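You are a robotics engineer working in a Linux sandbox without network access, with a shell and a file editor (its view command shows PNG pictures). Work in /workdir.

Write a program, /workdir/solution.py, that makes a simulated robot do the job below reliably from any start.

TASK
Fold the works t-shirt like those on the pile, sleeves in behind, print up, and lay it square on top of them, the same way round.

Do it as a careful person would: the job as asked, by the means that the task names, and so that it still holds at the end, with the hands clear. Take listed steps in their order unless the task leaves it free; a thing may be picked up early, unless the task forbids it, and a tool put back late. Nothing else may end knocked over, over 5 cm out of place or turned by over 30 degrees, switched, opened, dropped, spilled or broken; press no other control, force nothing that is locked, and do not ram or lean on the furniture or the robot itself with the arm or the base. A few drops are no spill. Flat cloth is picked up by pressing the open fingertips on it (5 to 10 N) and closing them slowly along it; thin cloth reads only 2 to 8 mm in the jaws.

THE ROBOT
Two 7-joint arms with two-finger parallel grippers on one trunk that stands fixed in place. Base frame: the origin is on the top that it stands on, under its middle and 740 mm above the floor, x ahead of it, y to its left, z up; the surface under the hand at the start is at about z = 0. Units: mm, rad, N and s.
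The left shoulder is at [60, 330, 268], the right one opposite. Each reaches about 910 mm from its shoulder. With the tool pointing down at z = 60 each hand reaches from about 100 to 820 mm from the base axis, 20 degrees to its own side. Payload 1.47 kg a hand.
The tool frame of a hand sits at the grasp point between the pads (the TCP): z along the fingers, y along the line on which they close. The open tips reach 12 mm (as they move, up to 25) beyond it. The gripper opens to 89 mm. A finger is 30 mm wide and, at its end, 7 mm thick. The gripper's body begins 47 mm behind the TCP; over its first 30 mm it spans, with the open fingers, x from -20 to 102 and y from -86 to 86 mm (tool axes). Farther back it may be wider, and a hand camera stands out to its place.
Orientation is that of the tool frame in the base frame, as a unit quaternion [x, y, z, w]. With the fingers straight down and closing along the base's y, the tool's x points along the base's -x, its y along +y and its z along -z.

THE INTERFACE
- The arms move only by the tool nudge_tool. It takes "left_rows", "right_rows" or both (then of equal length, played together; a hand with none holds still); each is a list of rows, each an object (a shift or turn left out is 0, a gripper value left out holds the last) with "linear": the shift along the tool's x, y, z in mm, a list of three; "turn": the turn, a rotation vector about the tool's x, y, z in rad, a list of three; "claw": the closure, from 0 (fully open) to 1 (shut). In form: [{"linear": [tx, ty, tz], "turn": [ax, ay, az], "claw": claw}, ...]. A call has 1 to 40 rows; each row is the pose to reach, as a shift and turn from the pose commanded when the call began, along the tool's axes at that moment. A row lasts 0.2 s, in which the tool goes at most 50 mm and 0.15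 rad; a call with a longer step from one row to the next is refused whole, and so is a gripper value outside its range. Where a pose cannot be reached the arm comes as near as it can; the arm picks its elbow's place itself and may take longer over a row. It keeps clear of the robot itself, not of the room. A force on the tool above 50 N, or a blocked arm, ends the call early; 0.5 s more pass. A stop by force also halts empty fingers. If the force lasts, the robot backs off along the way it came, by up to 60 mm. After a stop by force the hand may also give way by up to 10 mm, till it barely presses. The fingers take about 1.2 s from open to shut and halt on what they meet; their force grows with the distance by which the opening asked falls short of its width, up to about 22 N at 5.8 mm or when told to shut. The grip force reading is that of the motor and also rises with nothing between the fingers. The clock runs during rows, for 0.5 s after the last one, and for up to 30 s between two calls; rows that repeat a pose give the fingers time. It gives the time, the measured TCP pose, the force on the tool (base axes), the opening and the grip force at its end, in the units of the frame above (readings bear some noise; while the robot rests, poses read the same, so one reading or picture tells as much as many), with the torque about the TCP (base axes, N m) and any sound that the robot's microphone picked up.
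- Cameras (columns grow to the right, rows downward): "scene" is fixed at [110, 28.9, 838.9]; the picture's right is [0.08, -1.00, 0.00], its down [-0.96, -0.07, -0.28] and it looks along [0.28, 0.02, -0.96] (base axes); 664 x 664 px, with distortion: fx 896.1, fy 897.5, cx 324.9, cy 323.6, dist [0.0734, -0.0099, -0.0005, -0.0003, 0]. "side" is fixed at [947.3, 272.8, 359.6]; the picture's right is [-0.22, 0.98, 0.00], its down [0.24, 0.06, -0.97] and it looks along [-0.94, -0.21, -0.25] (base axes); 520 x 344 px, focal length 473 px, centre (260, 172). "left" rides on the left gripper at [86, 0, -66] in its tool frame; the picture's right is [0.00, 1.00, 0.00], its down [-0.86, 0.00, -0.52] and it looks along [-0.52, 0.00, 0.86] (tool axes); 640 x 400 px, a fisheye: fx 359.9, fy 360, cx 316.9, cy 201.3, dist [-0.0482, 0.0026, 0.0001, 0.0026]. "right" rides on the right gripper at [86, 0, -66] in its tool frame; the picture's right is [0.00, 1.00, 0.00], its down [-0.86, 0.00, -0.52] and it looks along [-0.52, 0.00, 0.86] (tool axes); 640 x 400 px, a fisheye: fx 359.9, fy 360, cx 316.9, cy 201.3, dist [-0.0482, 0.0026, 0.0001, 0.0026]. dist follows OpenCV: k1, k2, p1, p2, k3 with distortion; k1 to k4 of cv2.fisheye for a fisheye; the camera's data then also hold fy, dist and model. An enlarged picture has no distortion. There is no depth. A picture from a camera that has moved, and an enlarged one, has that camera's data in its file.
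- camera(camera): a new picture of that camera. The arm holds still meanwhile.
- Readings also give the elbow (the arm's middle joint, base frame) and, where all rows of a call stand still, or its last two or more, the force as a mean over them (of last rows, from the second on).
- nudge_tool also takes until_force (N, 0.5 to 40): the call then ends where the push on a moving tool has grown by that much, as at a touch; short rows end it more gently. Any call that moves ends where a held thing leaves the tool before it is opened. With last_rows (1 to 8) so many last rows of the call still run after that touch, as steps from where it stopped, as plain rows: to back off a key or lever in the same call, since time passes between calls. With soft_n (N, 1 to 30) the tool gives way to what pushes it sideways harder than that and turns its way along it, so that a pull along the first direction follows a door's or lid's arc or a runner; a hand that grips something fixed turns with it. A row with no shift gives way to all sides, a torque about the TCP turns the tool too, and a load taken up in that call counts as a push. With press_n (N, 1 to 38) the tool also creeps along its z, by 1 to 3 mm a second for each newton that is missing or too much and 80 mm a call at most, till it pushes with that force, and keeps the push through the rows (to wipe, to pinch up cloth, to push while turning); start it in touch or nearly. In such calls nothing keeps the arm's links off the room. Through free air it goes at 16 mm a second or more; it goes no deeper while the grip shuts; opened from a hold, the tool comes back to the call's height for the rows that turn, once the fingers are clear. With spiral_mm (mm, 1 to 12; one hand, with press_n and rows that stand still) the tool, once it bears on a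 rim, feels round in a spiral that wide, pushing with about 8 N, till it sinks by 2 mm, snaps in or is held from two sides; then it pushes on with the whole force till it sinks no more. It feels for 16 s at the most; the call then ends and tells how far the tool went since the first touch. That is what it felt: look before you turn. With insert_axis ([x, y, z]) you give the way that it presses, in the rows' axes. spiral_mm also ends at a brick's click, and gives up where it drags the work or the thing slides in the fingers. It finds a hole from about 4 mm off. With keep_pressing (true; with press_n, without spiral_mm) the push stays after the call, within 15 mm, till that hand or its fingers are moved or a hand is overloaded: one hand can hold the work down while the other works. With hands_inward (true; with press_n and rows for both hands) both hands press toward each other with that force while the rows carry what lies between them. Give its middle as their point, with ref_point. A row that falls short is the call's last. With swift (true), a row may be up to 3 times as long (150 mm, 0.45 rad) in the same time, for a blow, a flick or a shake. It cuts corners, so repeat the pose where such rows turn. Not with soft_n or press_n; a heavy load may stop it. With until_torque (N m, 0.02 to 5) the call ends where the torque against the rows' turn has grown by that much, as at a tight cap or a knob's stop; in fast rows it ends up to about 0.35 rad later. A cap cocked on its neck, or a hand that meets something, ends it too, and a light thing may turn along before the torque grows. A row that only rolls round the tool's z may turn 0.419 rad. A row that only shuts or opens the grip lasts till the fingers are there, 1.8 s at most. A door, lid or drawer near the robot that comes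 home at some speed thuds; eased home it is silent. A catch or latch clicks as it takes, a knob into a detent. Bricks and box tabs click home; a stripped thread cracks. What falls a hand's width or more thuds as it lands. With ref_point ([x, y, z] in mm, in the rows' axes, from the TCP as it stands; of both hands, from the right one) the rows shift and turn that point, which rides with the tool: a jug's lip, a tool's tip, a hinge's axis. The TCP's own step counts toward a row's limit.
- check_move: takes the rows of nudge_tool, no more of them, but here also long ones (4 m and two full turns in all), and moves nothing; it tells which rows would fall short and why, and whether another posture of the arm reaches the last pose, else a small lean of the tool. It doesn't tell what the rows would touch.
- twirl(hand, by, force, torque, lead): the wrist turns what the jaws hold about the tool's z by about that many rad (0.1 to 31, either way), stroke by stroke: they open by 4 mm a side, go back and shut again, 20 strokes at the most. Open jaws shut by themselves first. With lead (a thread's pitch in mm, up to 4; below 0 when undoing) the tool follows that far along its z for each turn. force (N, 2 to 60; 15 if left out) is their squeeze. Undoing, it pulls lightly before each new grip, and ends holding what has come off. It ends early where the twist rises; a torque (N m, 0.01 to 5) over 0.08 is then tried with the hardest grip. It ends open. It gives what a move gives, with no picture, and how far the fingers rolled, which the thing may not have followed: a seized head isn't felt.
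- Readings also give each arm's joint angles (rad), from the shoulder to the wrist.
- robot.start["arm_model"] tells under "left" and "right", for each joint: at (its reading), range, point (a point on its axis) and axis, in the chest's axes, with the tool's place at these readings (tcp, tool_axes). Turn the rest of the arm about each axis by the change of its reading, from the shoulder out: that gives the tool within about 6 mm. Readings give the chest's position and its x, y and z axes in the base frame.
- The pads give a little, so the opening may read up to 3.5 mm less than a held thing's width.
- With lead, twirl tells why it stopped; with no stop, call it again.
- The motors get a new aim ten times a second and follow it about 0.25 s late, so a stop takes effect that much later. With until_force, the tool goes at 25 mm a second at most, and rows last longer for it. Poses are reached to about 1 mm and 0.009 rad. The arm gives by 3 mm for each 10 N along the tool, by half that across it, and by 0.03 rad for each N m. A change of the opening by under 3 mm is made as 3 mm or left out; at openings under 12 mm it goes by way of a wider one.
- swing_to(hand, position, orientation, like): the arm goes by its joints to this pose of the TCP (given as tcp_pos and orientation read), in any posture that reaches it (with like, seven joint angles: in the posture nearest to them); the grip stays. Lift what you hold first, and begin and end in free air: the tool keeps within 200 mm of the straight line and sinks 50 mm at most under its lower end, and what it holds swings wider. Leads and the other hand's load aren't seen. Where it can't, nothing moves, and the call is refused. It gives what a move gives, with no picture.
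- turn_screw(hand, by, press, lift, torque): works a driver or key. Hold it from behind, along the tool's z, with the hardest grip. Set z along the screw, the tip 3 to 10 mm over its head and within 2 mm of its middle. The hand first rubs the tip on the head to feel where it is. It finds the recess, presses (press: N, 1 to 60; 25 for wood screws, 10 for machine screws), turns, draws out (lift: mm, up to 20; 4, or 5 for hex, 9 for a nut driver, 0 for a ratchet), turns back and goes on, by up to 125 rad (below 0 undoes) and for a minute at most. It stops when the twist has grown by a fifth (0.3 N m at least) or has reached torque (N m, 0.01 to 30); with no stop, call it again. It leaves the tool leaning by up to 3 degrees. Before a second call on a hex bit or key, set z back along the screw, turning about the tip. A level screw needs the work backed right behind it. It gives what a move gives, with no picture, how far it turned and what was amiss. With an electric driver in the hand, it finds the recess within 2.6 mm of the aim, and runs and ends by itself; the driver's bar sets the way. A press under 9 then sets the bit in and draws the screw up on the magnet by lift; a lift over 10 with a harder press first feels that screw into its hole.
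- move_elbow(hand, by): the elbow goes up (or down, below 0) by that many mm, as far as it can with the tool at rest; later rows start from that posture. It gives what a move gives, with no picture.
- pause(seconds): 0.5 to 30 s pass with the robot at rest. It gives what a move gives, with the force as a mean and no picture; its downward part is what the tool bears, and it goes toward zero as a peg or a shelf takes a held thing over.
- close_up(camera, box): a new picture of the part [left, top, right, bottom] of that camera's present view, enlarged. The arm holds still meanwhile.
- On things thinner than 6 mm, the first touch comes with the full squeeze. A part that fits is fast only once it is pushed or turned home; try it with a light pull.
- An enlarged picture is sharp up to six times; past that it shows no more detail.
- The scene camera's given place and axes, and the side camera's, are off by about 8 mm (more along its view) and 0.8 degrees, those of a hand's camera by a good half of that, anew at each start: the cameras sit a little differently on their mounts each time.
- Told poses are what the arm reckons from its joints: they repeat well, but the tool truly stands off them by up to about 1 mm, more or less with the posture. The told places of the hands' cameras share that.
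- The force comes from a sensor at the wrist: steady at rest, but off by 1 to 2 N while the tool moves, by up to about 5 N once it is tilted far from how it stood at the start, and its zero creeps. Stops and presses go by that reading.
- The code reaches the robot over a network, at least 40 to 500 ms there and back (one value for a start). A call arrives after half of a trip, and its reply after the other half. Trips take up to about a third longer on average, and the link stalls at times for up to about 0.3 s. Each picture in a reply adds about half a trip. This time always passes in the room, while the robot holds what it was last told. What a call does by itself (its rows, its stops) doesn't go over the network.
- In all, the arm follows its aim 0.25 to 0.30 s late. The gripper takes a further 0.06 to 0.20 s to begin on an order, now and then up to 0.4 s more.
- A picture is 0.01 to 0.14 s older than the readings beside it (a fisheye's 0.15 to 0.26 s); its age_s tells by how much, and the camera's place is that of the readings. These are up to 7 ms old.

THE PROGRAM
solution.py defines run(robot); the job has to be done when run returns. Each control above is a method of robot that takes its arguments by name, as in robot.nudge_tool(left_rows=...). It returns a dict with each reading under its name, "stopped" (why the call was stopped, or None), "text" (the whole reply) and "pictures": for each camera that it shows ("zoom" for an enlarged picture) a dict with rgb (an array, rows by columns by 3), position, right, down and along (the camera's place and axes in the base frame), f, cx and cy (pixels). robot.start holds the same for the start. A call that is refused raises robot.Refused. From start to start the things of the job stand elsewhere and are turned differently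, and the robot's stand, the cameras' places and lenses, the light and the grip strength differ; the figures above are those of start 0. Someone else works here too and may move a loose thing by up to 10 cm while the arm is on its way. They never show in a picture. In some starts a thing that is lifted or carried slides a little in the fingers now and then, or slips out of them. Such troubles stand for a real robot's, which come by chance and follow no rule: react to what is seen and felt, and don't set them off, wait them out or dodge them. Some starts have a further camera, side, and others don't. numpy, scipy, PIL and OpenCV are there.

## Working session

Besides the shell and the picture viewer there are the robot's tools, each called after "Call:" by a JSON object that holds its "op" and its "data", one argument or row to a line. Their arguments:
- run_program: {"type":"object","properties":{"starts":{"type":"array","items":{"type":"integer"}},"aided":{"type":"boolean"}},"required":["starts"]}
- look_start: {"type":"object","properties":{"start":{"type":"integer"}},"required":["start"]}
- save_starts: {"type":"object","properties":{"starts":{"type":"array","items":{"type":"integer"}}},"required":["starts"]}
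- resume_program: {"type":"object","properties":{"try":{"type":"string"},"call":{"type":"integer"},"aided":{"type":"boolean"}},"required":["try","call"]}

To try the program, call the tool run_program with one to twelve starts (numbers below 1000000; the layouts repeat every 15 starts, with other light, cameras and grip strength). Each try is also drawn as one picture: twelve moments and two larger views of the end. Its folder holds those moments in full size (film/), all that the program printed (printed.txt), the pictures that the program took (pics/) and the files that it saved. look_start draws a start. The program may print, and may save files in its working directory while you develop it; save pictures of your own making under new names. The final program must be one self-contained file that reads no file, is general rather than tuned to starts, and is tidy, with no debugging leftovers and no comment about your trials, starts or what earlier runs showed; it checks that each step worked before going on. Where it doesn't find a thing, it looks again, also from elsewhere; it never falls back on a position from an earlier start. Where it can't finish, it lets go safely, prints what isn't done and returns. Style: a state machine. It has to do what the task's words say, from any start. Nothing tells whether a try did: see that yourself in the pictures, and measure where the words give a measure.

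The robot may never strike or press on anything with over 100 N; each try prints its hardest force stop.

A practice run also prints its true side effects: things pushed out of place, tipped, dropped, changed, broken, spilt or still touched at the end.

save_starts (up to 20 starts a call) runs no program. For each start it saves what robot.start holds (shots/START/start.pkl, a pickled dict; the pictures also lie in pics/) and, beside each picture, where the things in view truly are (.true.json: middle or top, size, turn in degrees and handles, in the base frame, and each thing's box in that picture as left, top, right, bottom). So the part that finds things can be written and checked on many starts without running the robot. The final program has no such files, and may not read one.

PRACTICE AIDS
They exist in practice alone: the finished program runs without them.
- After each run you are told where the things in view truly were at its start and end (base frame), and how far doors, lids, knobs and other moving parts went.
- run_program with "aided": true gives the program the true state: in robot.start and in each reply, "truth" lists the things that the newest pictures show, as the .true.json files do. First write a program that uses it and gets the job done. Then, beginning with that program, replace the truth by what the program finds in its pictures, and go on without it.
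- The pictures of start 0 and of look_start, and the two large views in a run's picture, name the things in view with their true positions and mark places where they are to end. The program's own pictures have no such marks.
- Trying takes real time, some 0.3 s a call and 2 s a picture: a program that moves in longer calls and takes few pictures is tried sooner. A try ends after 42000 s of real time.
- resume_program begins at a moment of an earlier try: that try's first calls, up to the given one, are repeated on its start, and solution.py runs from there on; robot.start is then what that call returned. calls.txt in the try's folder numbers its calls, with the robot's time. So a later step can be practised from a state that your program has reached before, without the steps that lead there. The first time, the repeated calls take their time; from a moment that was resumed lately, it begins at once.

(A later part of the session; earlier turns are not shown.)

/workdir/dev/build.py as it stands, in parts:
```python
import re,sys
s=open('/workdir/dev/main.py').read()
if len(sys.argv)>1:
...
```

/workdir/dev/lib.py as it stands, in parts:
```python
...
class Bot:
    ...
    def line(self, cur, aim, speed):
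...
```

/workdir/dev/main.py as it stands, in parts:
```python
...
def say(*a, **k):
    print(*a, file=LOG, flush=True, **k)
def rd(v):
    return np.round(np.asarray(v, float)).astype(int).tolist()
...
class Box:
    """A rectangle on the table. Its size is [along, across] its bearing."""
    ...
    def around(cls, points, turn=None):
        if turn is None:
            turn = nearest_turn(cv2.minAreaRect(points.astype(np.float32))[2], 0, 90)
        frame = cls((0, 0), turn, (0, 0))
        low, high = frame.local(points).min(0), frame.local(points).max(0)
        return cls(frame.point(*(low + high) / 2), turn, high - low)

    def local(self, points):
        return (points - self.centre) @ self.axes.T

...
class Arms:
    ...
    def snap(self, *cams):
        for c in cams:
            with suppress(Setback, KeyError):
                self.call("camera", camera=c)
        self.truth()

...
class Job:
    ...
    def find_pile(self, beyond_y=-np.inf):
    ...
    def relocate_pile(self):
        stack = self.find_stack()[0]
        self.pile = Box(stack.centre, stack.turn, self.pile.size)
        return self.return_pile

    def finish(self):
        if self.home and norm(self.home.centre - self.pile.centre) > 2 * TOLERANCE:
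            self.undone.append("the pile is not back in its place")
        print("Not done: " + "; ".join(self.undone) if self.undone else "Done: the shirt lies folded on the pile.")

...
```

```bash
cd /workdir; sed -n 1,430p solution.py
```

```text
"""Fold the t-shirt like those on the pile and lay it square on top of them.

The shirt is held up taut by both shoulders, so that it hangs out flat, and is laid down with a reversal that leaves its
lower half underneath. It is then pinched on the line of the left side fold and lifted, so that this side and its sleeve
drop behind, and is laid on the pile with a second reversal that leaves the right side underneath. The right arm does
not reach the pile's place, so the left hand slides the pile in for this and back afterwards.

Lengths are in mm, angles in degrees. A hand's pose is [x, y, z, yaw, lean towards x, lean towards y].
On the shirt, v runs from the top of the collar to the hem and u from its middle to the robot's left.
"""
import re
from contextlib import suppress
from itertools import combinations

import cv2
import numpy as np
from scipy.optimize import least_squares
from scipy.spatial.transform import Rotation

HANDS = ("left", "right")
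SIDE = {"left": 1, "right": -1}
SHOULDER = {"left": np.array([60.0, 330, 268]), "right": np.array([60.0, -330, 268])}
YAW_MIDDLE = {"left": 152.0, "right": -175.0}   # yaw, from the arm's bearing, with the last joint in mid range
FINGERS_DOWN = np.diag([-1.0, 1.0, -1.0])
WIDE_OPEN = 89.0
CLEAR_OF_BASE = 106.0   # from an arm's first axis to its own fingertips
TIP = 24.0              # from the TCP to the tips of the shut fingers
CAMERA_AHEAD = {"left": 180, "right": -180}     # yaw with the camera on the far side of the fingers

SHIRT_LENGTH = 672.0
PRINT_V, PRINT_U = 141.0, 90.0      # the left end of the print's white line
CUFF_TO_MIDDLE = 316.0              # from the left cuff's upper corner to the collar, as the shirt lies
SHOULDER_GRIP = 162.0               # from the collar to each shoulder's grip, as the shirt lies
SHOULDER_V, TAUT_SPAN = 58.0, 410.0
RIGHT_DEEPER = 15.0                 # the right shoulder lies in pleats, so its grip comes farther down the shirt
SLOPE_V, SLOPE_U = 20.0, 120.0      # a point of the shoulder's edge, half way from the collar to the sleeve
FOLDED = np.array([362.0, 286.0])   # length and width of a folded shirt
PILE_TOP, FOLDED_TOP = 39.0, 56.0
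TOLERANCE = 25.0

SHOULDER_OPENING, SIDE_OPENING = 50.0, 66.0     # how much cloth a pinch gathers
COLLAR_AT = np.array([225.0, -300.0])           # where the collar is laid in the first fold
PILE_AT, PILE_TURN = np.array([395.0, 130.0]), -9.0     # where both arms work well over the pile
MOST_SETBACKS, MOST_PUSHES_BACK = 4, 4

RES, FAR, LEFT = 1.5, 690.0, 1050.0             # the top view: mm a cell, and its first cell
GRID = np.stack(np.meshgrid(np.arange(FAR, 40, -RES), np.arange(LEFT, -800, -RES), indexing="ij"), -1)


class Setback(Exception):
    """A step did not work out."""


# ---------------------------------------------------------------- geometry

def norm(v):
    return np.linalg.norm(v, axis=-1)


def unit(v):
    return np.asarray(v, float) / norm(v)


def bearing(v):
    return np.degrees(np.arctan2(v[1], v[0]))


def way(degrees):
    return np.array([np.cos(np.radians(degrees)), np.sin(np.radians(degrees))])


def nearest_turn(degrees, to, period=360):
    return to + (degrees - to + period / 2) % period - period / 2


def pose(xy, z, yaw, lean=(0, 0)):
    return np.array([xy[0], xy[1], z, yaw, lean[0], lean[1]], float)


def shifted(q, xy=(0, 0), z=0):
    return q + [xy[0], xy[1], z, 0, 0, 0]


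def axes(q):
    tilt = Rotation.from_rotvec(np.radians([q[5], -q[4], 0]))
    return (tilt * Rotation.from_euler("z", q[3], degrees=True)).as_matrix() @ FINGERS_DOWN


def wrist(hand, q):
    """The middle of the wrist, from the shoulder."""
    z = axes(q)[:, 2]
    w = q[:3] - 247 * z - SHOULDER[hand]
    return w - 76 * unit(w - (w @ z) * z)


def elbow_x(hand, q):
    w = wrist(hand, q)
    d, level = norm(w), norm(w[:2])
    rise = np.arctan2(w[2], level) + np.arccos(np.clip((298 ** 2 + d * d - 351 ** 2) / (2 * 298 * d), -1, 1))
    return SHOULDER[hand][0] + 298 * np.cos(rise) * w[0] / level


def eased(hand, q):
    """The pose, leaned so that the arm reaches it and the elbow stays off the back of the bench."""
    q = q.copy()
    out = unit(q[:2] - SHOULDER[hand][:2])
    while elbow_x(hand, q) < -60 and q[4:] @ out > -40:
        q[4:] -= out
    while norm(wrist(hand, q)) > 632 and q[4:] @ out < 110:
        q[4:] += out
    return q


def holding(hand, xy, z, yaw, lean=(0, 0)):
    """A pose with the fingertips at the given point."""
    q = pose(xy, z, yaw, lean)
    for _ in range(3):
        q[:3] = np.r_[xy, z] - TIP * axes(q)[:, 2]
        q = eased(hand, q)
    return q


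def pinching(hand, xy, z, yaw):
    """A pose with both fingertips on the surface at height z, leaned only about the line on which they close."""
    ahead = way(yaw) * np.sign(way(yaw)[0])
    back = max(np.clip((260 - xy[0]) / 4, 0, 22), np.clip((230 - norm(xy - SHOULDER[hand][:2])) / 3.6, 0, 35))
    for lean in [-back] if back else range(0, 50, 5):
        q = pose(xy, z + 28, yaw, lean * ahead)
        if norm(wrist(hand, q)) < 630:
            break
    R = axes(q)
    q[2] = z - TIP * R[2, 2] + 15 * abs(R[2, 0])
    q[:2] -= 12 * R[:2, 2]
    return q


# ---------------------------------------------------------------- seeing

def camera_frame(picture):
    return np.array([picture["right"], picture["down"], picture["along"]], float).T


def corrected(picture, error):
    """The picture with its camera put right by a mount error: a shift in mm and a turn in tenths of a degree."""
    R = camera_frame(picture)
    right, down, along = (R @ Rotation.from_rotvec(np.radians(error[3:] / 10)).as_matrix()).T
    return dict(picture, position=picture["position"] + R @ error[:3], right=right, down=down, along=along)


def project(picture, points):
    """Columns and rows of points in a hand camera's fisheye picture."""
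    x, y, z = np.moveaxis((points - picture["position"]) @ camera_frame(picture), -1, 0)
    r = np.hypot(x, y) + 1e-9
    t = np.arctan2(r, z)
    scale = t * np.polyval([*picture["dist"][::-1], 1], t * t) / r
    column = np.where(t < 1.25, picture["cx"] + picture["f"] * x * scale, -1e4)
    return column.astype(np.float32), (picture["cy"] + picture["fy"] * y * scale).astype(np.float32)


def square(n):
    return np.ones((n, n), np.uint8)


class View:
    """A picture laid out on the level plane at height z, as if seen from above."""

    def __init__(self, picture, z):
        columns, rows = project(picture, np.dstack([GRID, np.full(GRID.shape[:2], z)]))
        rgb = cv2.remap(picture["rgb"], columns, rows, cv2.INTER_LINEAR).astype(np.float32)
        red, green, blue = np.moveaxis(cv2.GaussianBlur(rgb, (0, 0), 0.8), -1, 0)
        self.light = (red + green + blue) / 3
        self.whiteness = np.minimum(red, blue)
        bluish = (blue - red > 0.1 * (blue + red + 20)) & (blue > green)
        self.cloth = cv2.morphologyEx(np.uint8(bluish), cv2.MORPH_OPEN, square(3))


def outlines(*views, least=30000):
    """The outlines of the cloth that any of the views shows."""
    cloth = np.max([view.cloth for view in views], axis=0)
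    found = cv2.findContours(cloth, cv2.RETR_EXTERNAL, cv2.CHAIN_APPROX_NONE)[0]
    return [GRID[c[:, 0, 1], c[:, 0, 0]] for c in found if cv2.contourArea(c) * RES ** 2 > least]


def area(outline):
    return cv2.contourArea(outline.astype(np.float32))


def middle(outline):
    m = cv2.moments(outline.astype(np.float32))
    return np.array([m["m10"], m["m01"]]) / m["m00"]


def outline_near(xy, *views):
    return min(outlines(*views), key=lambda outline: norm(middle(outline) - xy), default=None)


def furthest(points, degrees):
    return points[np.argmax(points @ way(degrees))]


def shoulder_edges(outline):
    """The points of the shirt's near edge at which its shoulders are taken, or None if it has no such edge."""
    from_cuff = norm(outline - furthest(outline, 120))
    if from_cuff.max() < CUFF_TO_MIDDLE + SHOULDER_GRIP + 50:
        return None
    left, collar, right = [furthest(outline[abs(from_cuff - CUFF_TO_MIDDLE - offset) < RES], 185)
                           for offset in (-SHOULDER_GRIP, 0, SHOULDER_GRIP)]
    straight = norm(collar - (left + right) / 2) < 45 and abs(bearing(left - right) - 90) < 35
    return {"left": left, "right": right} if straight else None


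class Box:
    """A rectangle on the table. Its size is [along, across] its bearing."""

    def __init__(self, centre, turn, size):
        self.centre, self.turn, self.size = np.asarray(centre, float), turn, np.asarray(size, float)
        self.axes = np.array([way(turn), way(turn + 90)])

    @classmethod
    def around(cls, points, turn=None):
        if turn is None:
            turn = nearest_turn(cv2.minAreaRect(points.astype(np.float32))[2], 0, 90)
        frame = cls((0, 0), turn, (0, 0))
        low, high = frame.local(points).min(0), frame.local(points).max(0)
        return cls(frame.point(*(low + high) / 2), turn, high - low)

    def local(self, points):
        return (points - self.centre) @ self.axes.T

    def point(self, along, across):
        return self.centre + np.array([along, across]) @ self.axes

    def outline(self):
        return np.array([self.point(*self.size * corner / 2) for corner in ((1, 1), (1, -1), (-1, -1), (-1, 1))])


def near_edge(view, xy, turn):
    """Where a close view shows the cloth to begin, on the line of a bearing through a point near its edge."""
    along, across = Box(xy, turn, (0, 0)).local(GRID[view.cloth > 0]).T
    on_line = along[(abs(across) < 3) & (abs(along) < 30)]
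    if not len(on_line):
        raise Setback("the shirt's edge is not where it was seen")
    return xy + on_line.min() * way(turn)


def unlike_pile(outline):
    """By how much area an outline differs from a folded shirt's rectangle."""
    return abs(area(outline) - FOLDED.prod()) + Box.around(outline).size.prod() - area(outline)


def filled(outline):
    mask = np.zeros(GRID.shape[:2], np.uint8)
    return cv2.fillPoly(mask, [np.int32(([FAR, LEFT] - outline)[:, ::-1] / RES + 0.5)], 1)


def lettering(view, outline, least=165):
    """The box of the print's white line inside an outline, or None if too little of its length shows."""
    inside = cv2.erode(filled(outline), square(7)) > 0
    contrast = view.whiteness / (cv2.medianBlur(np.uint8(view.whiteness), 75) + 5.0)
    dark, bright = np.percentile(contrast[inside], [50, 99.5])
    white = np.uint8(inside & (contrast > (dark + bright) / 2))
    words = cv2.morphologyEx(white, cv2.MORPH_CLOSE, np.ones((3, 11), np.uint8))
    n, labels, stats, _ = cv2.connectedComponentsWithStats(words)
    if n < 2 or bright < 1.5 * dark:
        return None
    points = GRID[labels == 1 + np.argmax(stats[1:, cv2.CC_STAT_AREA])]
    box = Box.around(points, nearest_turn(bearing(np.linalg.eigh(np.cov(points.T))[1][:, 0]), 0, 180))
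    return box if box.size[1] > least else None


def print_height(picture, expected):
    """On the hanging shirt, the height of the left end of the white line, near an expected point; or None."""
    x, y, z = expected
    upright = dict(picture, **{key: picture[key][::-1] for key in ("position", "right", "down", "along")})
    letters = lettering(View(upright, x), Box((z - 5, y - 40), 0, (100, 200)).outline(), 60)
    if letters is None:
        return None
    end = letters.point(0, letters.size[1] / 2)
    camera = upright["position"][:2]
    return camera[0] + (end[0] - camera[0]) * (y - camera[1]) / (end[1] - camera[1])    # y is surer than x


def displaced(view, outline, xy):
    """Whether a close view of a spot shows bare table just inside an outline, or cloth just outside it."""
    if not view.cloth.any():
        return True
    shape, away = filled(outline), norm(GRID - xy)
    depth = RES * cv2.distanceTransform(shape, cv2.DIST_L2, 3)
    with_print = cv2.morphologyEx(view.cloth, cv2.MORPH_CLOSE, square(31)) > 0
    table = ~with_print & (view.light > np.median(view.light[with_print]))
    bare = table & (away < 250) & (depth > 12) & (depth < 42)
    beyond = RES * cv2.distanceTransform(1 - filled(cv2.convexHull(np.float32(outline))[:, 0]), cv2.DIST_L2, 3)
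    stray = (view.cloth > 0) & (away < 120) & (beyond > 15) & (beyond < 60)
    return (bare | stray).sum() * RES ** 2 > 900


def shared_points(a, b):
    """Spots on the cloth that two views both show, at their places in each."""
    def texture(view):
        log = np.log(view.light + 20)
        return np.clip(128 + 500 * (log - cv2.GaussianBlur(log, (0, 0), 8)), 0, 255).astype(np.uint8)

    clear = cv2.erode(((a.light > 45) & (b.light > 45)).astype(np.uint8), square(21)) & cv2.dilate(a.cloth, square(9))
    first, second = texture(a), texture(b)
    p = cv2.goodFeaturesToTrack(first, 150, 0.03, 10, mask=clear, blockSize=7)
    if p is None:
        return np.zeros((2, 0, 2))
    q, found, _ = cv2.calcOpticalFlowPyrLK(first, second, p, None, winSize=(21, 21), maxLevel=3)
    back = cv2.calcOpticalFlowPyrLK(second, first, q, None, winSize=(21, 21), maxLevel=3)[0]
    good = (found[:, 0] > 0) & (norm(back - p)[:, 0] < 0.5)
    return [FAR, LEFT] - RES * np.array([p[good, 0, ::-1], q[good, 0, ::-1]])


def mount_errors(shots, z=10):
    """The errors of the hand cameras' mounts with which the rays to shared spots meet best."""
    views = [View(picture, z) for _, picture in shots]
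    pairs = [(i, j, *shared_points(views[i], views[j])) for i, j in combinations(range(len(shots)), 2)]

    def rays(k, xy, errors):
        hand, told = shots[k]
        true = corrected(told, errors.reshape(2, 6)[HANDS.index(hand)])
        d = (np.c_[xy, np.full(len(xy), z)] - told["position"]) @ camera_frame(told) @ camera_frame(true).T
        slope = d[:, :2] / d[:, 2:]
        return true["position"][:2] + slope * (z - true["position"][2]), slope

    def misfit(errors):
        parts = [np.tile(errors / 40, 100)]     # small errors are likelier; spread out, this escapes the robust loss
        for i, j, in_i, in_j in pairs:
            (p, s), (q, t) = rays(i, in_i, errors), rays(j, in_j, errors)
            gap, spread = p - q, s - t
            rise = -(gap * spread).sum(1) / ((spread ** 2).sum(1) + 0.001)
            parts.append((gap + rise[:, None] * spread).ravel() / 3)
        return np.concatenate(parts)

    return dict(zip(HANDS, least_squares(misfit, np.zeros(12), loss="cauchy").x.reshape(2, 6)))


# ---------------------------------------------------------------- moving

def between(start, end, speed):
    """For each hand, the poses of the rows of a straight move."""
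    rows = 1
    for hand in end:
        d = end[hand] - start[hand]
        turns = [Rotation.from_matrix(axes(start[hand] + s * d)) for s in np.linspace(0, 1, 9)]
        turn = 8 * max((a.inv() * b).magnitude() for a, b in zip(turns, turns[1:]))
        rows = max(rows, int(np.ceil(norm(d[:3]) / (0.2 * speed))), int(np.ceil(turn / 0.145)))
    return {hand: list(np.linspace(start[hand], end[hand], rows + 1)[1:]) for hand in end}


class Arms:
    """Moves the hands by poses in the base frame and keeps the newest readings."""

    def __init__(self, robot):
        self.robot = robot
        self.readings = dict(robot.start)
        self.yaw = {hand: YAW_MIDDLE[hand] + bearing(self.position(hand) - SHOULDER[hand]) for hand in HANDS}
        self.trail = None   # while the hands hold the shirt, the poses that they have gone through

    def call(self, control, **arguments):
        try:
            reply = getattr(self.robot, control)(**arguments)
        except self.robot.Refused as refusal:
            raise Setback(f"a move was refused ({refusal})") from None
        self.readings.update(reply)
        return reply

    def position(self, hand):
        return np.array(self.readings[hand + "_tcp_pos"], float)

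    def rotation(self, hand):
        return Rotation.from_quat(self.readings[hand + "_orientation"]).as_matrix()

    def force(self, hand):
        return np.array(self.readings[hand + "_wrist_force"], float)

    def width(self, hand):
        return self.readings[hand + "_grip_width"]

    def at(self, hand):
        p, R = self.position(hand), self.rotation(hand)
        level = norm(R[:2, 2])
        lean = R[:2, 2] / max(level, 1e-9) * np.degrees(np.arctan2(level, -R[2, 2]))
        upright = axes(pose(p, 0, 0, lean)).T @ R
        return pose(p, p[2], nearest_turn(-bearing(upright[:, 0]), self.yaw[hand]), lean)

    def row(self, hand, q, opening):
        R = self.rotation(hand)
        row = {"linear": (R.T @ (q[:3] - self.position(hand))).tolist(),
               "turn": Rotation.from_matrix(R.T @ axes(q)).as_rotvec().tolist()}
        return row if opening is None else dict(row, claw=1 - opening / WIDE_OPEN)

    def play(self, paths, opening=None, **options):
        """Runs through a pose a row. After a row that falls short it carries on from where the hands are."""
        shortfalls = 0
        while any(paths.values()):
            rows = {hand + "_rows": [self.row(hand, q, opening) for q in path[:40]] for hand, path in paths.items()}
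            reply = self.call("nudge_tool", **rows, **options)
            ends = [why for key, why in reply.items() if "out of reach" in key]
            stop = reply["stopped"]
            if stop and "left the tool" in stop and self.trail is None:     # open jaws came off a touch
                ends, stop = ends + [stop], None
            short = [int(row) for why in ends + [stop or ""] for row in re.findall(r"row (\d+)", why)[:1]]
            done = min(short + [len(path[:40]) for path in paths.values()])
            self.yaw.update({hand: path[done - 1][3] for hand, path in paths.items()})
            if self.trail is not None:
                self.trail += [{hand: path[k] for hand, path in paths.items()} for k in range(done)]
            shortfalls += bool(short)
            if stop or shortfalls > 8:
                raise Setback(f"a move ended early ({stop or 'out of reach'})")
            paths = {hand: path[done:] for hand, path in paths.items()}
            if short and any(paths.values()):
                link = between({hand: self.at(hand) for hand in paths},
                               {hand: path[:2][-1] for hand, path in paths.items()}, 200)
                paths = {hand: link[hand] + path[2:] for hand, path in paths.items()}

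    def go(self, *goals, speed=230, opening=None, **options):
        """Moves straight from goal to goal. Each gives a pose for the same hands."""
        start = {hand: self.at(hand) for hand in goals[0]}
        paths = {hand: [] for hand in start}
        for goal in goals:
            end = {hand: eased(hand, q) if q[2] > 100 else q for hand, q in goal.items()}
            for hand, part in between(start, end, speed).items():
                paths[hand] += part
            start = end
        self.play(paths, opening, **options)

    def swing(self, hand, q, elbow_out=0.0):
        """Goes to a pose by the joints, into the posture with the elbow up, or so many rad out to the right."""
        q = eased(hand, q)
```

```bash
cd /workdir; sed -n 430,860p solution.py
```

```text
        q = eased(hand, q)
        towards, sign = bearing(wrist(hand, q)), -1 if hand == "left" else 1
        like = [sign * (np.radians(towards) - elbow_out), elbow_out / 2, sign * elbow_out, 1.7, 0, 1.4,
                -sign * np.radians(q[3] - towards - YAW_MIDDLE[hand])]
        self.call("swing_to", hand=hand, position=q[:3].tolist(), like=[float(v) for v in like],
                  orientation=Rotation.from_matrix(axes(q)).as_quat().tolist())
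        self.yaw[hand] = q[3]

    def reaches(self, hand, q):
        path = between({hand: self.at(hand)}, {hand: q}, 230)[hand]
        rows = [self.row(hand, step, None) for step in path]
        return "fall short" not in self.call("check_move", **{hand + "_rows": rows})["text"]

    def raise_elbows(self, behind_x=-70):
        """Brings an elbow that has drifted towards the back of the bench up again."""
        for hand in HANDS:
            if self.readings[hand + "_elbow"][0] < behind_x:
                self.call("move_elbow", hand=hand, by=80)

    def picture(self, hand):
        picture = self.call("camera", camera=hand)["pictures"][hand]
        return dict(picture, position=np.array(picture["position"], float))

    def hover(self, grips, opening):
        """Brings the hands over their grips. A right elbow that reaches far goes out, to leave the left arm room."""
        for hand, q in grips.items():
            y = max(q[1], 0) if hand == "left" else min(q[1], -100)
            self.swing(hand, pose((max(q[0], 280), y), 210, q[3], q[4:]), float(hand == "right" and q[0] > 450))
        self.raise_elbows(-20)
        self.go({hand: shifted(q, z=90) for hand, q in grips.items()}, opening=opening)
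        self.raise_elbows()

    def pinch(self, grips, opening, press):
        self.go({hand: shifted(q, z=45) for hand, q in grips.items()})
        self.raise_elbows()
        self.go({hand: shifted(q, z=7) for hand, q in grips.items()}, speed=100)
        rows = [{"claw": 1 - opening / WIDE_OPEN}] * 3 + [{"claw": 1.0}]
        self.call("nudge_tool", **{hand + "_rows": rows for hand in grips}, press_n=press)
        self.trail = [{hand: shifted(q, z=5) for hand, q in grips.items()}]
        self.check_hold()

    def check_hold(self):
        for hand in HANDS:
            if self.width(hand) < 1:
                raise Setback(f"the {hand} hand holds no cloth")

    def carry(self, *goals, speed):
        self.go(*goals, speed=speed)
        self.check_hold()

    def tighten(self, tension, most):
        """Moves the hands apart until the cloth between them pulls so hard, or begins to slide. Returns by how much."""
        apart = unit(self.position("left") - self.position("right"))
        gone, before, step, sliding = 0.0, 0.0, 0.0, False
        while gone < most and not sliding:
            pull = (self.force("right") - self.force("left")) @ apart / 2
            sliding = gone > 15 and before > 1 and pull - before < 0.03 * step    # at first the cloth still swings
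            if pull > tension - 0.35 and not sliding:
                break
            step = -5 if sliding else np.clip((tension - pull) / 0.15, 6, 14)
            self.carry({hand: shifted(self.at(hand), SIDE[hand] * step / 2 * apart[:2]) for hand in HANDS}, speed=100)
            gone, before = gone + step, pull
        return gone

    def stroke(self, start, end, press):
        """Presses the fingertips down and draws them along."""
        self.go({hand: shifted(q, z=45) for hand, q in start.items()})
        self.go(start, speed=100)
        self.play({hand: [start[hand]] * 6 + path for hand, path in between(start, end, 40).items()}, press_n=press)
        self.go({hand: shifted(self.at(hand), z=70) for hand in end})

    def release(self):
        """Opens both hands and draws them off the cloth."""
        def drawn_back(q, by):
            back = by * unit([0, 0, 0.3] - axes(q)[:, 2])
            return shifted(q, back[:2], back[2])

        self.trail = None
        self.go(*[{hand: drawn_back(self.at(hand), by) for hand in HANDS} for by in (0, 8, 31, 70)], opening=45)

    def let_go(self):
        """Takes the shirt back the way it came, sets it down and lifts the hands clear."""
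        if self.trail is not None:
            with suppress(Setback):
                self.go(*self.trail[::-1])
            with suppress(Setback):
                self.release()
        for hand in HANDS:
            with suppress(Setback):
                q = self.at(hand)
                if q[2] < 200:
                    self.go({hand: shifted(q, (40, 0), 200 - q[2])}, opening=WIDE_OPEN)


# ---------------------------------------------------------------- the job

def from_behind(y, x=380):
    """A viewing pose with the camera on the robot's side of the fingers."""
    return pose((x, y), 450, 0, (-22, 0))


def from_ahead(hand, xy, turn=0, lean=14):
    """A viewing pose with the camera on the far side of the fingers."""
    return pose(xy, 430, turn + CAMERA_AHEAD[hand], lean * way(turn))


ASIDE = {"left": pose((380, 150), 260, 180), "right": pose((400, -450), 260, -180)}     # clear of the half-folded shirt


class Job:
    """Each state is a method that does one step, checks it and returns the next state."""

    def __init__(self, robot):
        self.arms = Arms(robot)
        self.errors = {hand: np.zeros(6) for hand in HANDS}
        self.shirt = None       # the shirt's outline
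        self.half = None        # the box of the folded shirt's top face, as it lies after the first fold
        self.slack = None       # by how much each shoulder falls short of lying flat
        self.smoothings = 0
        self.side_v = None      # where each hand takes the line of the side fold
        self.pile = None
        self.home = None        # the pile's own place, while it is away from there
        self.pushes_back = 0
        self.doubted = []       # places at which a close view did not agree with what was found before
        self.setbacks = 0
        self.undone = ["the shirt is not folded and on the pile"]

    def picture(self, hand):
        return corrected(self.arms.picture(hand), self.errors[hand])

    def find(self, name, hand, box, z, measure):
        """Looks down on a box, and from other places if need be, until measure finds something in the view."""
        for offset in ((45, 0), (70, 90), (70, -90), (-20, 0)):
            self.arms.swing(hand, from_ahead(hand, box.point(*offset), box.turn, 22))
            found = measure(View(self.picture(hand), z))
            if found is not None:
                return found
        raise Setback(f"{name} is not in sight")

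    def find_pile(self, beyond_y=-np.inf):
        def measure(view):
            view.cloth[GRID[..., 1] < beyond_y] = 0
            boxes = [Box.around(outline) for outline in outlines(view)]
            boxes = [box for box in boxes if all(abs(box.size - FOLDED) < 35)]
            return min(boxes, key=lambda box: norm(box.centre - self.pile.centre), default=None)

        self.pile = self.find("the pile", "left", self.pile, PILE_TOP - 5, measure)

    def find_stack(self):
        """The box round the pile with the shirt on it, and the box of the print on top (None if that is hidden)."""
        def measure(view):
            outline = outline_near(self.pile.centre, view)
            return None if outline is None else (outline, lettering(view, outline))

        self.shirt, letters = self.find("the pile", "left", self.pile, FOLDED_TOP, measure)
        stack = Box.around(self.shirt)
        return stack, letters

    def look_closely(self, name, hands, outline, z):
        """The views of hovering hands. Checks that the thing is still in its place, unless it was found there twice."""
        views = {hand: View(self.picture(hand), z) for hand in hands}
        found_twice = any(norm(middle(outline) - place) < 8 for place in self.doubted)
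        if not found_twice and any(displaced(views[hand], outline, self.arms.position(hand)[:2]) for hand in hands):
            self.doubted.append(middle(outline))
            raise Setback(f"{name} has been moved")
        return views

    def push_pile(self, goal):
        """Slides the pile sideways into a box, with both open fingertips against its lowest shirt."""
        arms, pile = self.arms, self.pile
        shift, turn = goal.centre - pile.centre, goal.turn - pile.turn
        along, across = Box((0, 0), pile.turn + turn / 2, (0, 0)).local(shift)
        side = np.sign(across)
        touch = np.clip(-along / abs(across), -0.4, 0.4) * pile.size[1] / 2    # so that the push aims at the middle
        lean = 8 if side > 0 else 0     # keeps the fingers off the shirt on top

        def beside(share, gap=0, z=0):
            box = Box(pile.centre + share * shift, pile.turn + share * turn, pile.size)
            xy = box.point(touch, -side * (pile.size[1] / 2 + 15 + 0.2 * lean + gap))
            return {"left": pose(xy, 14.5 + 0.24 * lean + z, box.turn + 180 - 90 * side, lean * side * box.axes[1])}

        arms.swing("left", beside(0, 40, 150)["left"])
        self.look_closely("the pile", ["left"], pile.outline(), PILE_TOP / 2)
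        self.home = self.home or pile
        arms.go(beside(0, 40, 60), beside(0, 25), opening=WIDE_OPEN)
        arms.go(beside(0), beside(0.5), beside(1), speed=110)
        self.pile = goal
        arms.go(beside(1, 30, 10), beside(1, 40, 150))

    # The states, in their order.

    def survey(self):
        """Finds the shirt and the pile, and how the hand cameras sit on their mounts."""
        arms, shots = self.arms, []

        def shoot(hand, q):
            arms.swing(hand, q)
            shots.append((hand, arms.picture(hand)))
            return shots[-1][1]

        shoot("left", from_behind(480))
        for hand, y in (("right", -50), ("left", 700), ("right", -350), ("left", 250)):
            shoot(hand, from_behind(y))
            found = sorted(outlines(*[View(picture, 15) for _, picture in shots]), key=area)
            if len(found) > 1:
                break
        else:
            raise Setback("the shirt and the pile are not both in sight")
        self.pile = Box.around(found.pop(np.argmin([unlike_pile(outline) for outline in found])))
        shirt = found[-1]
        shoot("right", from_ahead("right", (380, -220)))
        y = furthest(shirt, 50)[1]
        of_shirt = [shoot("left", from_behind(y)), shoot("left", from_ahead("left", (380, y)))]
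        shoot("left", from_ahead("left", self.pile.centre, self.pile.turn, 22))
        self.errors = mount_errors(shots)
        self.shirt = outline_near(middle(shirt), *[View(corrected(p, self.errors["left"]), 6) for p in of_shirt])
        if self.shirt is None:
            raise Setback("the shirt is no longer in sight")
        return self.take_shoulders

    def take_shoulders(self):
        """Pinches both shoulders at their edge, beside the sleeves' seams."""
        arms = self.arms
        edge = shoulder_edges(self.shirt)
        if edge is None:
            raise Setback("the shirt's shoulders do not show")
        turn = bearing(edge["left"] - edge["right"]) - 90

        def grip(hand, depth):
            return pinching(hand, edge[hand] + depth * way(turn), 0, turn + CAMERA_AHEAD[hand])

        arms.hover({hand: grip(hand, 16) for hand in HANDS}, SHOULDER_OPENING)
        grips = {}
        for hand, view in self.look_closely("the shirt", HANDS, self.shirt, 6).items():
            edge[hand] = near_edge(view, edge[hand], turn)
            # As near to the edge as the arm's own base allows.
            least = max(12, round(CLEAR_OF_BASE - norm(edge[hand] - SHOULDER[hand][:2])))
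            depth = next((d for d in range(least, 46, 4) if arms.reaches(hand, grip(hand, d - 4))), None)
            if depth is None:
                raise Setback(f"the {hand} hand does not reach its shoulder of the shirt")
            grips[hand] = grip(hand, depth)
        arms.pinch(grips, SHOULDER_OPENING, 7)
        return self.fold_across

    def fold_across(self):
        """Hangs the shirt out, lays its lower half down away from the robot and its upper half back over that."""
        arms, span, hang = self.arms, TAUT_SPAN - 40, SHIRT_LENGTH - SHOULDER_V
        deeper = np.array([0, RIGHT_DEEPER])
        start = {hand: arms.at(hand) for hand in HANDS}
        aside = (start["left"][1] + start["right"][1]) / 2 - COLLAR_AT[1]

        def spread(v, z, lean=-30, share=0.0):
            """Poses that bring the shirt's line SHOULDER_V to v and z, although the hands hold it deeper down."""
            x, y = COLLAR_AT + (v, share * aside)
            upright = min(z / 280, 1)
            return {hand: holding(hand, (x + d * (1 - upright), y + SIDE[hand] * span / 2), z - d * upright,
                                  CAMERA_AHEAD[hand], (lean, 0))
                    for hand, d in zip(HANDS, deeper)}

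        arms.carry({hand: shifted(q, (30, 0), 70) for hand, q in start.items()}, spread(75, 300, share=0.8),
                   spread(65, 540, share=0.5), spread(45, hang + 35, share=0.25), spread(25, hang + 35), speed=230)
        span += arms.tighten(2.7, 80)
        # The higher the print hangs, the deeper the pinches have caught the cloth.
        expected = np.r_[COLLAR_AT + (75, PRINT_U), hang - 29]
        height = print_height(self.picture("left"), expected)
        if height is not None:
            deeper += np.clip(height - expected[2], -20, 20)
        fold, h = FOLDED[0], FOLDED[0] - 54
        arms.carry(spread(45, hang - 20), spread(fold + 48, h), spread(fold - 17, h - 10), spread(fold - 122, h - 105),
                   spread(SHOULDER_V + 75, 135, -22), spread(SHOULDER_V + 16, 65, -22), speed=190)
        # The last of the way is straight down, or the collar, which hangs ahead of the hands, would be tucked under.
        arms.carry(spread(SHOULDER_V + 16, 14, -22), spread(SHOULDER_V - 15, 12, -22), speed=100)
        arms.release()
        arms.go(ASIDE, opening=WIDE_OPEN)
        return self.measure_half

    def measure_half(self):
        """Checks the first fold and finds, from the print and the folded edge, where the side folds belong."""
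        def measure(view):
            outline = outline_near(expected.centre, view)
            letters = None if outline is None else lettering(view, outline)
            return None if letters is None else (outline, letters)

        expected = Box(COLLAR_AT + (FOLDED[0] / 2, 0), 0, FOLDED)
        self.shirt, letters = self.find("the print", "right", expected, 10, measure)
        v, u = (letters.local(self.shirt) + (PRINT_V, 0)).T
        on_fold = (abs(u) < FOLDED[1] / 2) & (v > PRINT_V + 100)
        if on_fold.sum() < 100:
            raise Setback("the first fold came out far too short")
        skew, length = np.polyfit(u[on_fold], v[on_fold], 1)
        if abs(length - FOLDED[0]) > 2 * TOLERANCE or abs(skew) > 0.25:
            raise Setback("the first fold came out askew or at the wrong length")
        frame = Box(letters.centre, letters.turn - np.degrees(skew) / 2, letters.size)
        self.half = Box(frame.point(length / 2 - PRINT_V, 0), frame.turn, (length, FOLDED[1]))
        v, u = (self.half.local(self.shirt) + (length / 2, 0)).T
        fold = v[abs(u - FOLDED[1] / 2) < 15].max()
        hem = 2 * fold + 25 - SHIRT_LENGTH      # the bend of the fold takes up some of the length
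        self.side_v = {"left": max(hem + 8, SHOULDER_V + 4), "right": fold - 26}
        self.slack = {hand: v[abs(u - SIDE[hand] * SLOPE_U) < 4].min() - SLOPE_V for hand in HANDS}
        return self.smooth_shoulders if max(self.slack.values()) > 8 and self.smoothings < 2 else self.fetch_pile

    def smooth_shoulders(self):
        """Strokes the ridge that the landing leaves in the shoulders out towards the robot."""
        arms, half = self.arms, self.half

        def tips(hand, v):
            xy = half.point(v - half.size[0] / 2, SIDE[hand] * SLOPE_U)
            return holding(hand, xy, 12, half.turn + CAMERA_AHEAD[hand], -22 * half.axes[0])

        start = {hand: tips(hand, SLOPE_V + self.slack[hand]) for hand in HANDS}
        self.smoothings += 1
        arms.hover(start, 12)
        arms.stroke(start, {hand: tips(hand, SLOPE_V + min(self.slack[hand], 0) - 4) for hand in HANDS}, 4)
        arms.go(ASIDE, opening=WIDE_OPEN)
        return self.measure_half

    def fetch_pile(self):
        """Slides the pile in beside the shirt."""
        shirt_y = self.shirt[:, 1].max()
        self.find_pile(shirt_y + 15)
        pile = self.pile
        turn = pile.turn + np.clip(PILE_TURN - pile.turn, -18, 18)
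        y = max(PILE_AT[1], shirt_y + 165 + 130 * abs(way(turn)[1]))
        if pile.centre[1] > y + 30:
            sideways = (pile.turn + turn) / 2 - 90
            slant = np.clip(nearest_turn(bearing([PILE_AT[0], y] - pile.centre) - sideways, 0), -20, 20)
            heading = way(sideways + slant)
            goal = Box(pile.centre + heading * (y - pile.centre[1]) / heading[1], turn, pile.size)
            self.push_pile(goal)
            self.find_pile(shirt_y + 15)
            if norm(self.pile.centre - goal.centre) > 50:
                raise Setback("the pile did not slide along")
        return self.take_side

    def take_side(self):
        """Pinches all layers on the line of the left side fold, at the hem and at the first fold."""
        arms, half = self.arms, self.half
        grips = {hand: pinching(hand, half.point(v - half.size[0] / 2, FOLDED[1] / 2 - 4), 3,
                                half.turn + CAMERA_AHEAD[hand])
                 for hand, v in self.side_v.items()}
        arms.hover(grips, SIDE_OPENING)
        self.look_closely("the shirt", HANDS, self.shirt, 8)
        arms.pinch(grips, SIDE_OPENING, 9)
        return self.lay_on_pile

    def lay_on_pile(self):
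        """Lifts the shirt, lays its right side on the pile going right and its middle back over that."""
        arms, half = self.arms, self.half
        target = Box(self.pile.point(-8, 0), self.pile.turn, half.size)
        along = {hand: v - 3 * SIDE[hand] - half.size[0] / 2 for hand, v in self.side_v.items()}
        edge, h, ridge = FOLDED[1] / 2, FOLDED[1] - 18, SIDE_OPENING / 2 - 3

        def pair(box, u, z, leans, slant=0.0, twist=0.0):
            """Poses over a box. Slant, twist and the left hand's tilt keep the loose shoulder from turning over."""
            tilts = (-20 * np.clip((z - 70) / 100, 0, 1), 0)
            return {hand: holding(hand, box.point(along[hand] - 55 * slant, across), z - 12.5 * slant * SIDE[hand],
                                  box.turn + CAMERA_AHEAD[hand], (tilt, lean) @ box.axes)
                    for hand, across, tilt, lean in zip(HANDS, (u + twist, u), tilts, leans)}

        def over_pile(u, height, right_lean=0, **options):
            return pair(target, u, PILE_TOP + height, (-25, right_lean), **options)

        arms.carry(pair(half, edge, 70, (0, 0)), pair(half, edge + 10, 230, (-20, 0)),
                   pair(half, edge + 60, 420, (-20, 0), slant=0.6), pair(half, edge + 150, 550, (-20, 0), slant=0.8),
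                   over_pile(90, 505, slant=1), speed=200)
        arms.carry(over_pile(75, 455, slant=1), over_pile(5, 345, slant=0.6), over_pile(50 - edge, h + 8, slant=0.2),
                   over_pile(-62 - edge, h + 3, twist=27), speed=170)
        arms.carry(over_pile(-edge, h - 3, twist=19), over_pile(92 - edge, h - 80), over_pile(184 - edge, h - 172, -8),
                   over_pile(edge - ridge, 24, -15), speed=160)
        arms.release()
        arms.go({"left": shifted(arms.at("left"), (40, 40), 70), "right": shifted(arms.at("right"), (0, -60), 90)},
                opening=WIDE_OPEN)
        arms.swing("right", pose((420, -480), 300, -180))
        return self.inspect

    def inspect(self):
        """Checks that the print is on top and that the shirt keeps within the pile's edges."""
        stack, letters = self.find_stack()
        self.undone = []
        if letters is None:
            self.undone.append("the print does not lie flat on top")
        elif abs(self.pile.local(letters.centre)[1]) > TOLERANCE or abs(letters.turn - self.pile.turn) > 10:
            self.undone.append("the shirt does not lie square on the pile")
        if np.any(abs(self.pile.local(stack.outline())) > FOLDED / 2 + TOLERANCE):
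            self.undone.append("the shirt sticks out over the pile")
        return self.return_pile

    def return_pile(self):
        """Slides the pile back to its place, and looks whether it has arrived."""
        if self.home and abs(self.home.local(self.pile.centre)[1]) > 15 and self.pushes_back < MOST_PUSHES_BACK:
            self.pushes_back += 1
            self.push_pile(self.home)
            return self.relocate_pile
        return self.finish

    def relocate_pile(self):
        stack = self.find_stack()[0]
        self.pile = Box(stack.centre, stack.turn, self.pile.size)
        return self.return_pile

    def finish(self):
        if self.home and norm(self.home.centre - self.pile.centre) > 2 * TOLERANCE:
            self.undone.append("the pile is not back in its place")
        print("Not done: " + "; ".join(self.undone) if self.undone else "Done: the shirt lies folded on the pile.")

    def recover(self, state, setback):
        """Lets go safely. Returns the state from which to try again, or the one that tidies up."""
        print(f"In {state.__name__}: {setback}.")
        self.arms.let_go()
        self.setbacks += 1
        folding = state not in (self.measure_half, self.inspect, self.return_pile, self.relocate_pile)
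        if folding and self.setbacks < MOST_SETBACKS:
            return self.measure_half if self.half else self.survey
        return self.relocate_pile if self.home and self.setbacks < MOST_SETBACKS + MOST_PUSHES_BACK else self.finish


def run(robot):
    job = Job(robot)
    state = job.survey
    while state:
        try:
            state = state()
        except Setback as setback:
            state = job.recover(state, setback)
```

```bash
cd /workdir; python3 - <<'EOF'
p='dev/main.py'
s=open(p).read()
def rep(a,b):
    global s
    assert s.count(a)==1,(a,s.count(a))
    s=s.replace(a,b)
import re
i=s.index('def find_pile'); print(s[i:i+1500])
i=s.index('def relocate_pile'); print(s[i:i+900])
EOF
cat dev/build.py; cat dev/pk.py; cat dev/vw.py
```

```text
def find_pile(self, beyond_y=-np.inf):
        def measure(view):
            view.cloth[GRID[..., 1] < beyond_y] = 0
            boxes = [Box.around(outline) for outline in outlines(view)]
            boxes = [box for box in boxes if all(abs(box.size - FOLDED) < 35)]
            return min(boxes, key=lambda box: norm(box.centre - self.pile.centre), default=None)

        self.pile = self.find("the pile", "left", self.pile, PILE_TOP - 5, measure)
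        self.arms.truth()  #DEV
        say("pile", self.pile)  #DEV

    def find_stack(self):
        """The box round the pile with the shirt on it, and the box of the print on top (None if that is hidden)."""
        def measure(view):
            outline = outline_near(self.pile.centre, view)
            return None if outline is None else (outline, lettering(view, outline))

        self.shirt, letters = self.find("the pile", "left", self.pile, FOLDED_TOP, measure)
        stack = Box.around(self.shirt)
        self.arms.snap("side")  #DEV
        say("packet", stack, "print", letters, letters and rd(self.pile.local(letters.centre)))  #DEV
        return stack, letters

    def look_closely(self, name, hands, outline, z):
        """The views of hovering hands. Checks that the thing is still in its place, unless it was found there twice."""
        views = {hand: View(self.picture(hand), z) for hand in hands}
        found_twice = any(norm(middle(outline) - place) < 8 for place in self.doubted)
        if not found_twice and an
def relocate_pile(self):
        stack = self.find_stack()[0]
        self.pile = Box(stack.centre, stack.turn, self.pile.size)
        return self.return_pile

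    def finish(self):
        if self.home and norm(self.home.centre - self.pile.centre) > 2 * TOLERANCE:
            self.undone.append("the pile is not back in its place")
        print("Not done: " + "; ".join(self.undone) if self.undone else "Done: the shirt lies folded on the pile.")

    def recover(self, state, setback):
        """Lets go safely. Returns the state from which to try again, or the one that tidies up."""
        print(f"In {state.__name__}: {setback}.")
        say("SETBACK", setback)  #DEV
        self.arms.snap("side", "scene")  #DEV
        self.arms.let_go()
        self.setbacks += 1
        folding = state not in (self.measure_half, self.inspect, self.return_pile, self.relocate_pile)
        if folding
import re,sys
s=open('/workdir/dev/main.py').read()
if len(sys.argv)>1:
    s=re.sub(r'#DEV<\n.*?#DEV>\n','',s,flags=re.S)
    s=''.join(l for l in s.splitlines(True) if '#DEV' not in l)
    s=re.sub(r'\n{4,}','\n\n\n',s).rstrip()+'\n'
open('/workdir/solution.py','w').write(s)
"""./py pk.py RUN [index]: packets in the pile's frame (white box = pile 352x277)"""
from vw import *
import os; os.chdir('/tmp')
run=int(sys.argv[1]); idx=int(sys.argv[2]) if len(sys.argv)>2 else -2
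S=sorted(int(f.split('start')[1]) for f in glob.glob(f'/workdir/runs/{run:03d}_start*'))
ims=[]
for s in S:
    L=open(f'/workdir/runs/{run:03d}_start{s}/log.txt').read().split('\n')
    P=[l for l in L if l.startswith('packet')]
    if len(P)<-idx: continue
    i=L.index(P[idx]); T=[l for l in L[:i] if 'tpile' in l and ', 29]' in l]
    if T: x,y,_,t=map(float,re.findall(r'-?[\d.]+',T[-1])); t-=90
    else: x,y,t=map(float,re.findall(r'-?[\d.]+',[l for l in L[:i] if l.startswith('pile')][-1])[:3]); x-=4
    p=cload(high(run,s,'left')[idx]); a=np.array([np.cos(np.radians(t)),np.sin(np.radians(t))]); b=np.array([-a[1],a[0]])
    V,U=np.meshgrid(np.arange(225,-225,-1.),np.arange(200,-200,-1.),indexing='ij')
    X=np.dstack([x+V*a[0]+U*b[0],y+V*a[1]+U*b[1],np.full(V.shape,56.)])
    import main as M
    im=cv2.remap(p['rgb'],*M.project(p,X),cv2.INTER_LINEAR)
    for k in (0,25):
        for r in (225-186-k,225+186+k): im[r,200-143:200+143:4 if k else 2]=(255,255,0) if not k else (255,0,0)
        for c in (200-143-k,200+143+k): im[225-186:225+186:4 if k else 2,c]=(255,255,0) if not k else (255,0,0)
    ims.append(label(im,s)); tr=[l for l in L[:i] if 'truth' in l]
    print(s,P[idx][7:],'top',tr[-1].split()[3] if tr else '')
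save(tile(ims,4))
import sys, json, glob, os
from lib import *
from PIL import Image
def load(path):
    p=json.load(open(path[:-4]+'.json'))
    for k in ('position','right','down','along'): p[k]=np.array(p[k],float)
    p['rgb']=np.array(Image.open(path).convert('RGB'))
    return p
def grid(im,xr,yr,res,step=100):
    im=im.copy()
    for x in range(int(np.ceil(xr[0]/step))*step,int(xr[1])+1,step):
        r=int((xr[1]-x)/res); 
        cv2.putText(im,str(x),(2,r+4),0,0.4,(255,0,0),1)
        for y in range(int(np.ceil(yr[0]/step))*step,int(yr[1])+1,step):
            c=int((yr[1]-y)/res); cv2.drawMarker(im,(c,r),(255,0,0),cv2.MARKER_CROSS,5,1)
    for y in range(int(np.ceil(yr[0]/step))*step,int(yr[1])+1,step):
        c=int((yr[1]-y)/res); cv2.putText(im,str(y),(c-14,12),0,0.4,(255,0,0),1)
    return im
def omap(path,z=3,xr=(-50,750),yr=(-700,950),res=1.5):
    return grid(ortho(load(path),z,xr,yr,res),xr,yr,res)
def save(im,name='/workdir/pics/v.png'): Image.fromarray(im).save(name)
def tile(ims,cols):
    h=max(i.shape[0] for i in ims); w=max(i.shape[1] for i in ims)
    rows=(len(ims)+cols-1)//cols
    M=np.zeros((h*rows,w*cols,3),np.uint8)
    for k,i in enumerate(ims): M[(k//cols)*h:(k//cols)*h+i.shape[0],(k%cols)*w:(k%cols)*w+i.shape[1]]=i
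    return M
def pics(run,start,cam='*'):
    return sorted(f for f in glob.glob(f'/workdir/runs/{run:03d}_start{start}/pics/*_{cam}.png'))
def label(im,t):
    im=np.ascontiguousarray(im); cv2.putText(im,str(t),(30,im.shape[0]-8),0,0.6,(255,255,0),2); return im
def fit(im,h):
    return cv2.resize(im,(int(im.shape[1]*h/im.shape[0]),h),interpolation=cv2.INTER_AREA)
def both(fl,fr,z=3,xr=(50,720),yr=(-620,480),res=2.0):
    a,c=ortho(load(fl),z,xr,yr,res),ortho(load(fr),z,xr,yr,res)
    ys=np.arange(yr[1],yr[0],-res)[None,:]
    mid=(load(fl)['position'][1]+load(fr)['position'][1])/2
    da,dc=a.max(2)<45,c.max(2)<45
    use=np.where(da&~dc,False,np.where(dc&~da,True,ys>mid))
    return grid(np.where(use[...,None],a,c),xr,yr,res)
def start_truth(s):
    for f in glob.glob(f'/workdir/shots/{s%15}/pics/*.true.json'):
        for t in json.load(open(f))['things']:
            if 'own_corners' in t: return t
def mark(im,p,xr,yr,res,c=(255,255,0),r=3):
    cv2.circle(im,(int(round((yr[1]-p[1])/res)),int(round((xr[1]-p[0])/res))),r,c,1)
import ast,re
def errs(run,s):
    for l in open(f'/workdir/runs/{run:03d}_start{s}/log.txt'):
        if 'errors' in l: return {k:np.array(v,float) for k,v in ast.literal_eval(l.split('errors')[1].strip()).items()}
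def cload(f):
    import cal
    m=re.search(r'(\d+)_start(\d+)',f); p=load(f)
    return cal.corrected(p,errs(int(m[1]),int(m[2]))['left' if 'left' in os.path.basename(f) else 'right'])
def cmap(f,z,xr,yr,res): return grid(ortho(cload(f),z,xr,yr,res),xr,yr,res)
def cboth(fl,fr,z,xr,yr,res):
    pl,pr=cload(fl),cload(fr); a,c=ortho(pl,z,xr,yr,res),ortho(pr,z,xr,yr,res)
    ys=np.arange(yr[1],yr[0],-res)[None,:]; mid=(pl['position'][1]+pr['position'][1])/2
    da,dc=a.max(2)<45,c.max(2)<45
    return grid(np.where(np.where(da&~dc,False,np.where(dc&~da,True,ys>mid))[...,None],a,c),xr,yr,res)
def high(run,s,cam): return [f for f in pics(run,s,cam)[1:] if json.load(open(f[:-4]+'.json'))['position'][2]>480]
```

```bash
cd /workdir; cp dev/main.py dev/main36b.py; python3 - <<'EOF'
p='dev/main.py'
s=open(p).read()
def rep(a,b):
    global s
    assert s.count(a)==1,(a,s.count(a))
    s=s.replace(a,b)
rep('''def find_pile(self, beyond_y=-np.inf):
''','''def find_pile(self, beyond_y):
        """Measures the pile anew, leaving out the cloth to the right of a line."""
''')
rep('''        stack = Box.around(self.shirt)
        self.arms.snap("side")  #DEV
        say("packet", stack, "print", letters, letters and rd(self.pile.local(letters.centre)))  #DEV
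        return stack, letters
''','''        self.arms.snap("side")  #DEV
        say("packet", Box.around(self.shirt), "print", letters, letters and rd(self.pile.local(letters.centre)))  #DEV
        return Box.around(self.shirt), letters
''')
rep('''    def relocate_pile(self):
''','''    def relocate_pile(self):
        """Looks where a push has left the pile."""
''')
rep('''    def finish(self):
''','''    def finish(self):
        """Tells what is done and what is not."""
''')
rep("# the pile's own place, while it is away from there","# the pile's own place, noted before it is first slid")
open(p,'w').write(s)
EOF
python3 dev/build.py final; python3 -m py_compile solution.py && wc -l solution.py; awk 'length>120' solution.py | wc -l; grep -n -i "dev\|truth\|open(" solution.py
```

```text
855 solution.py
0
```

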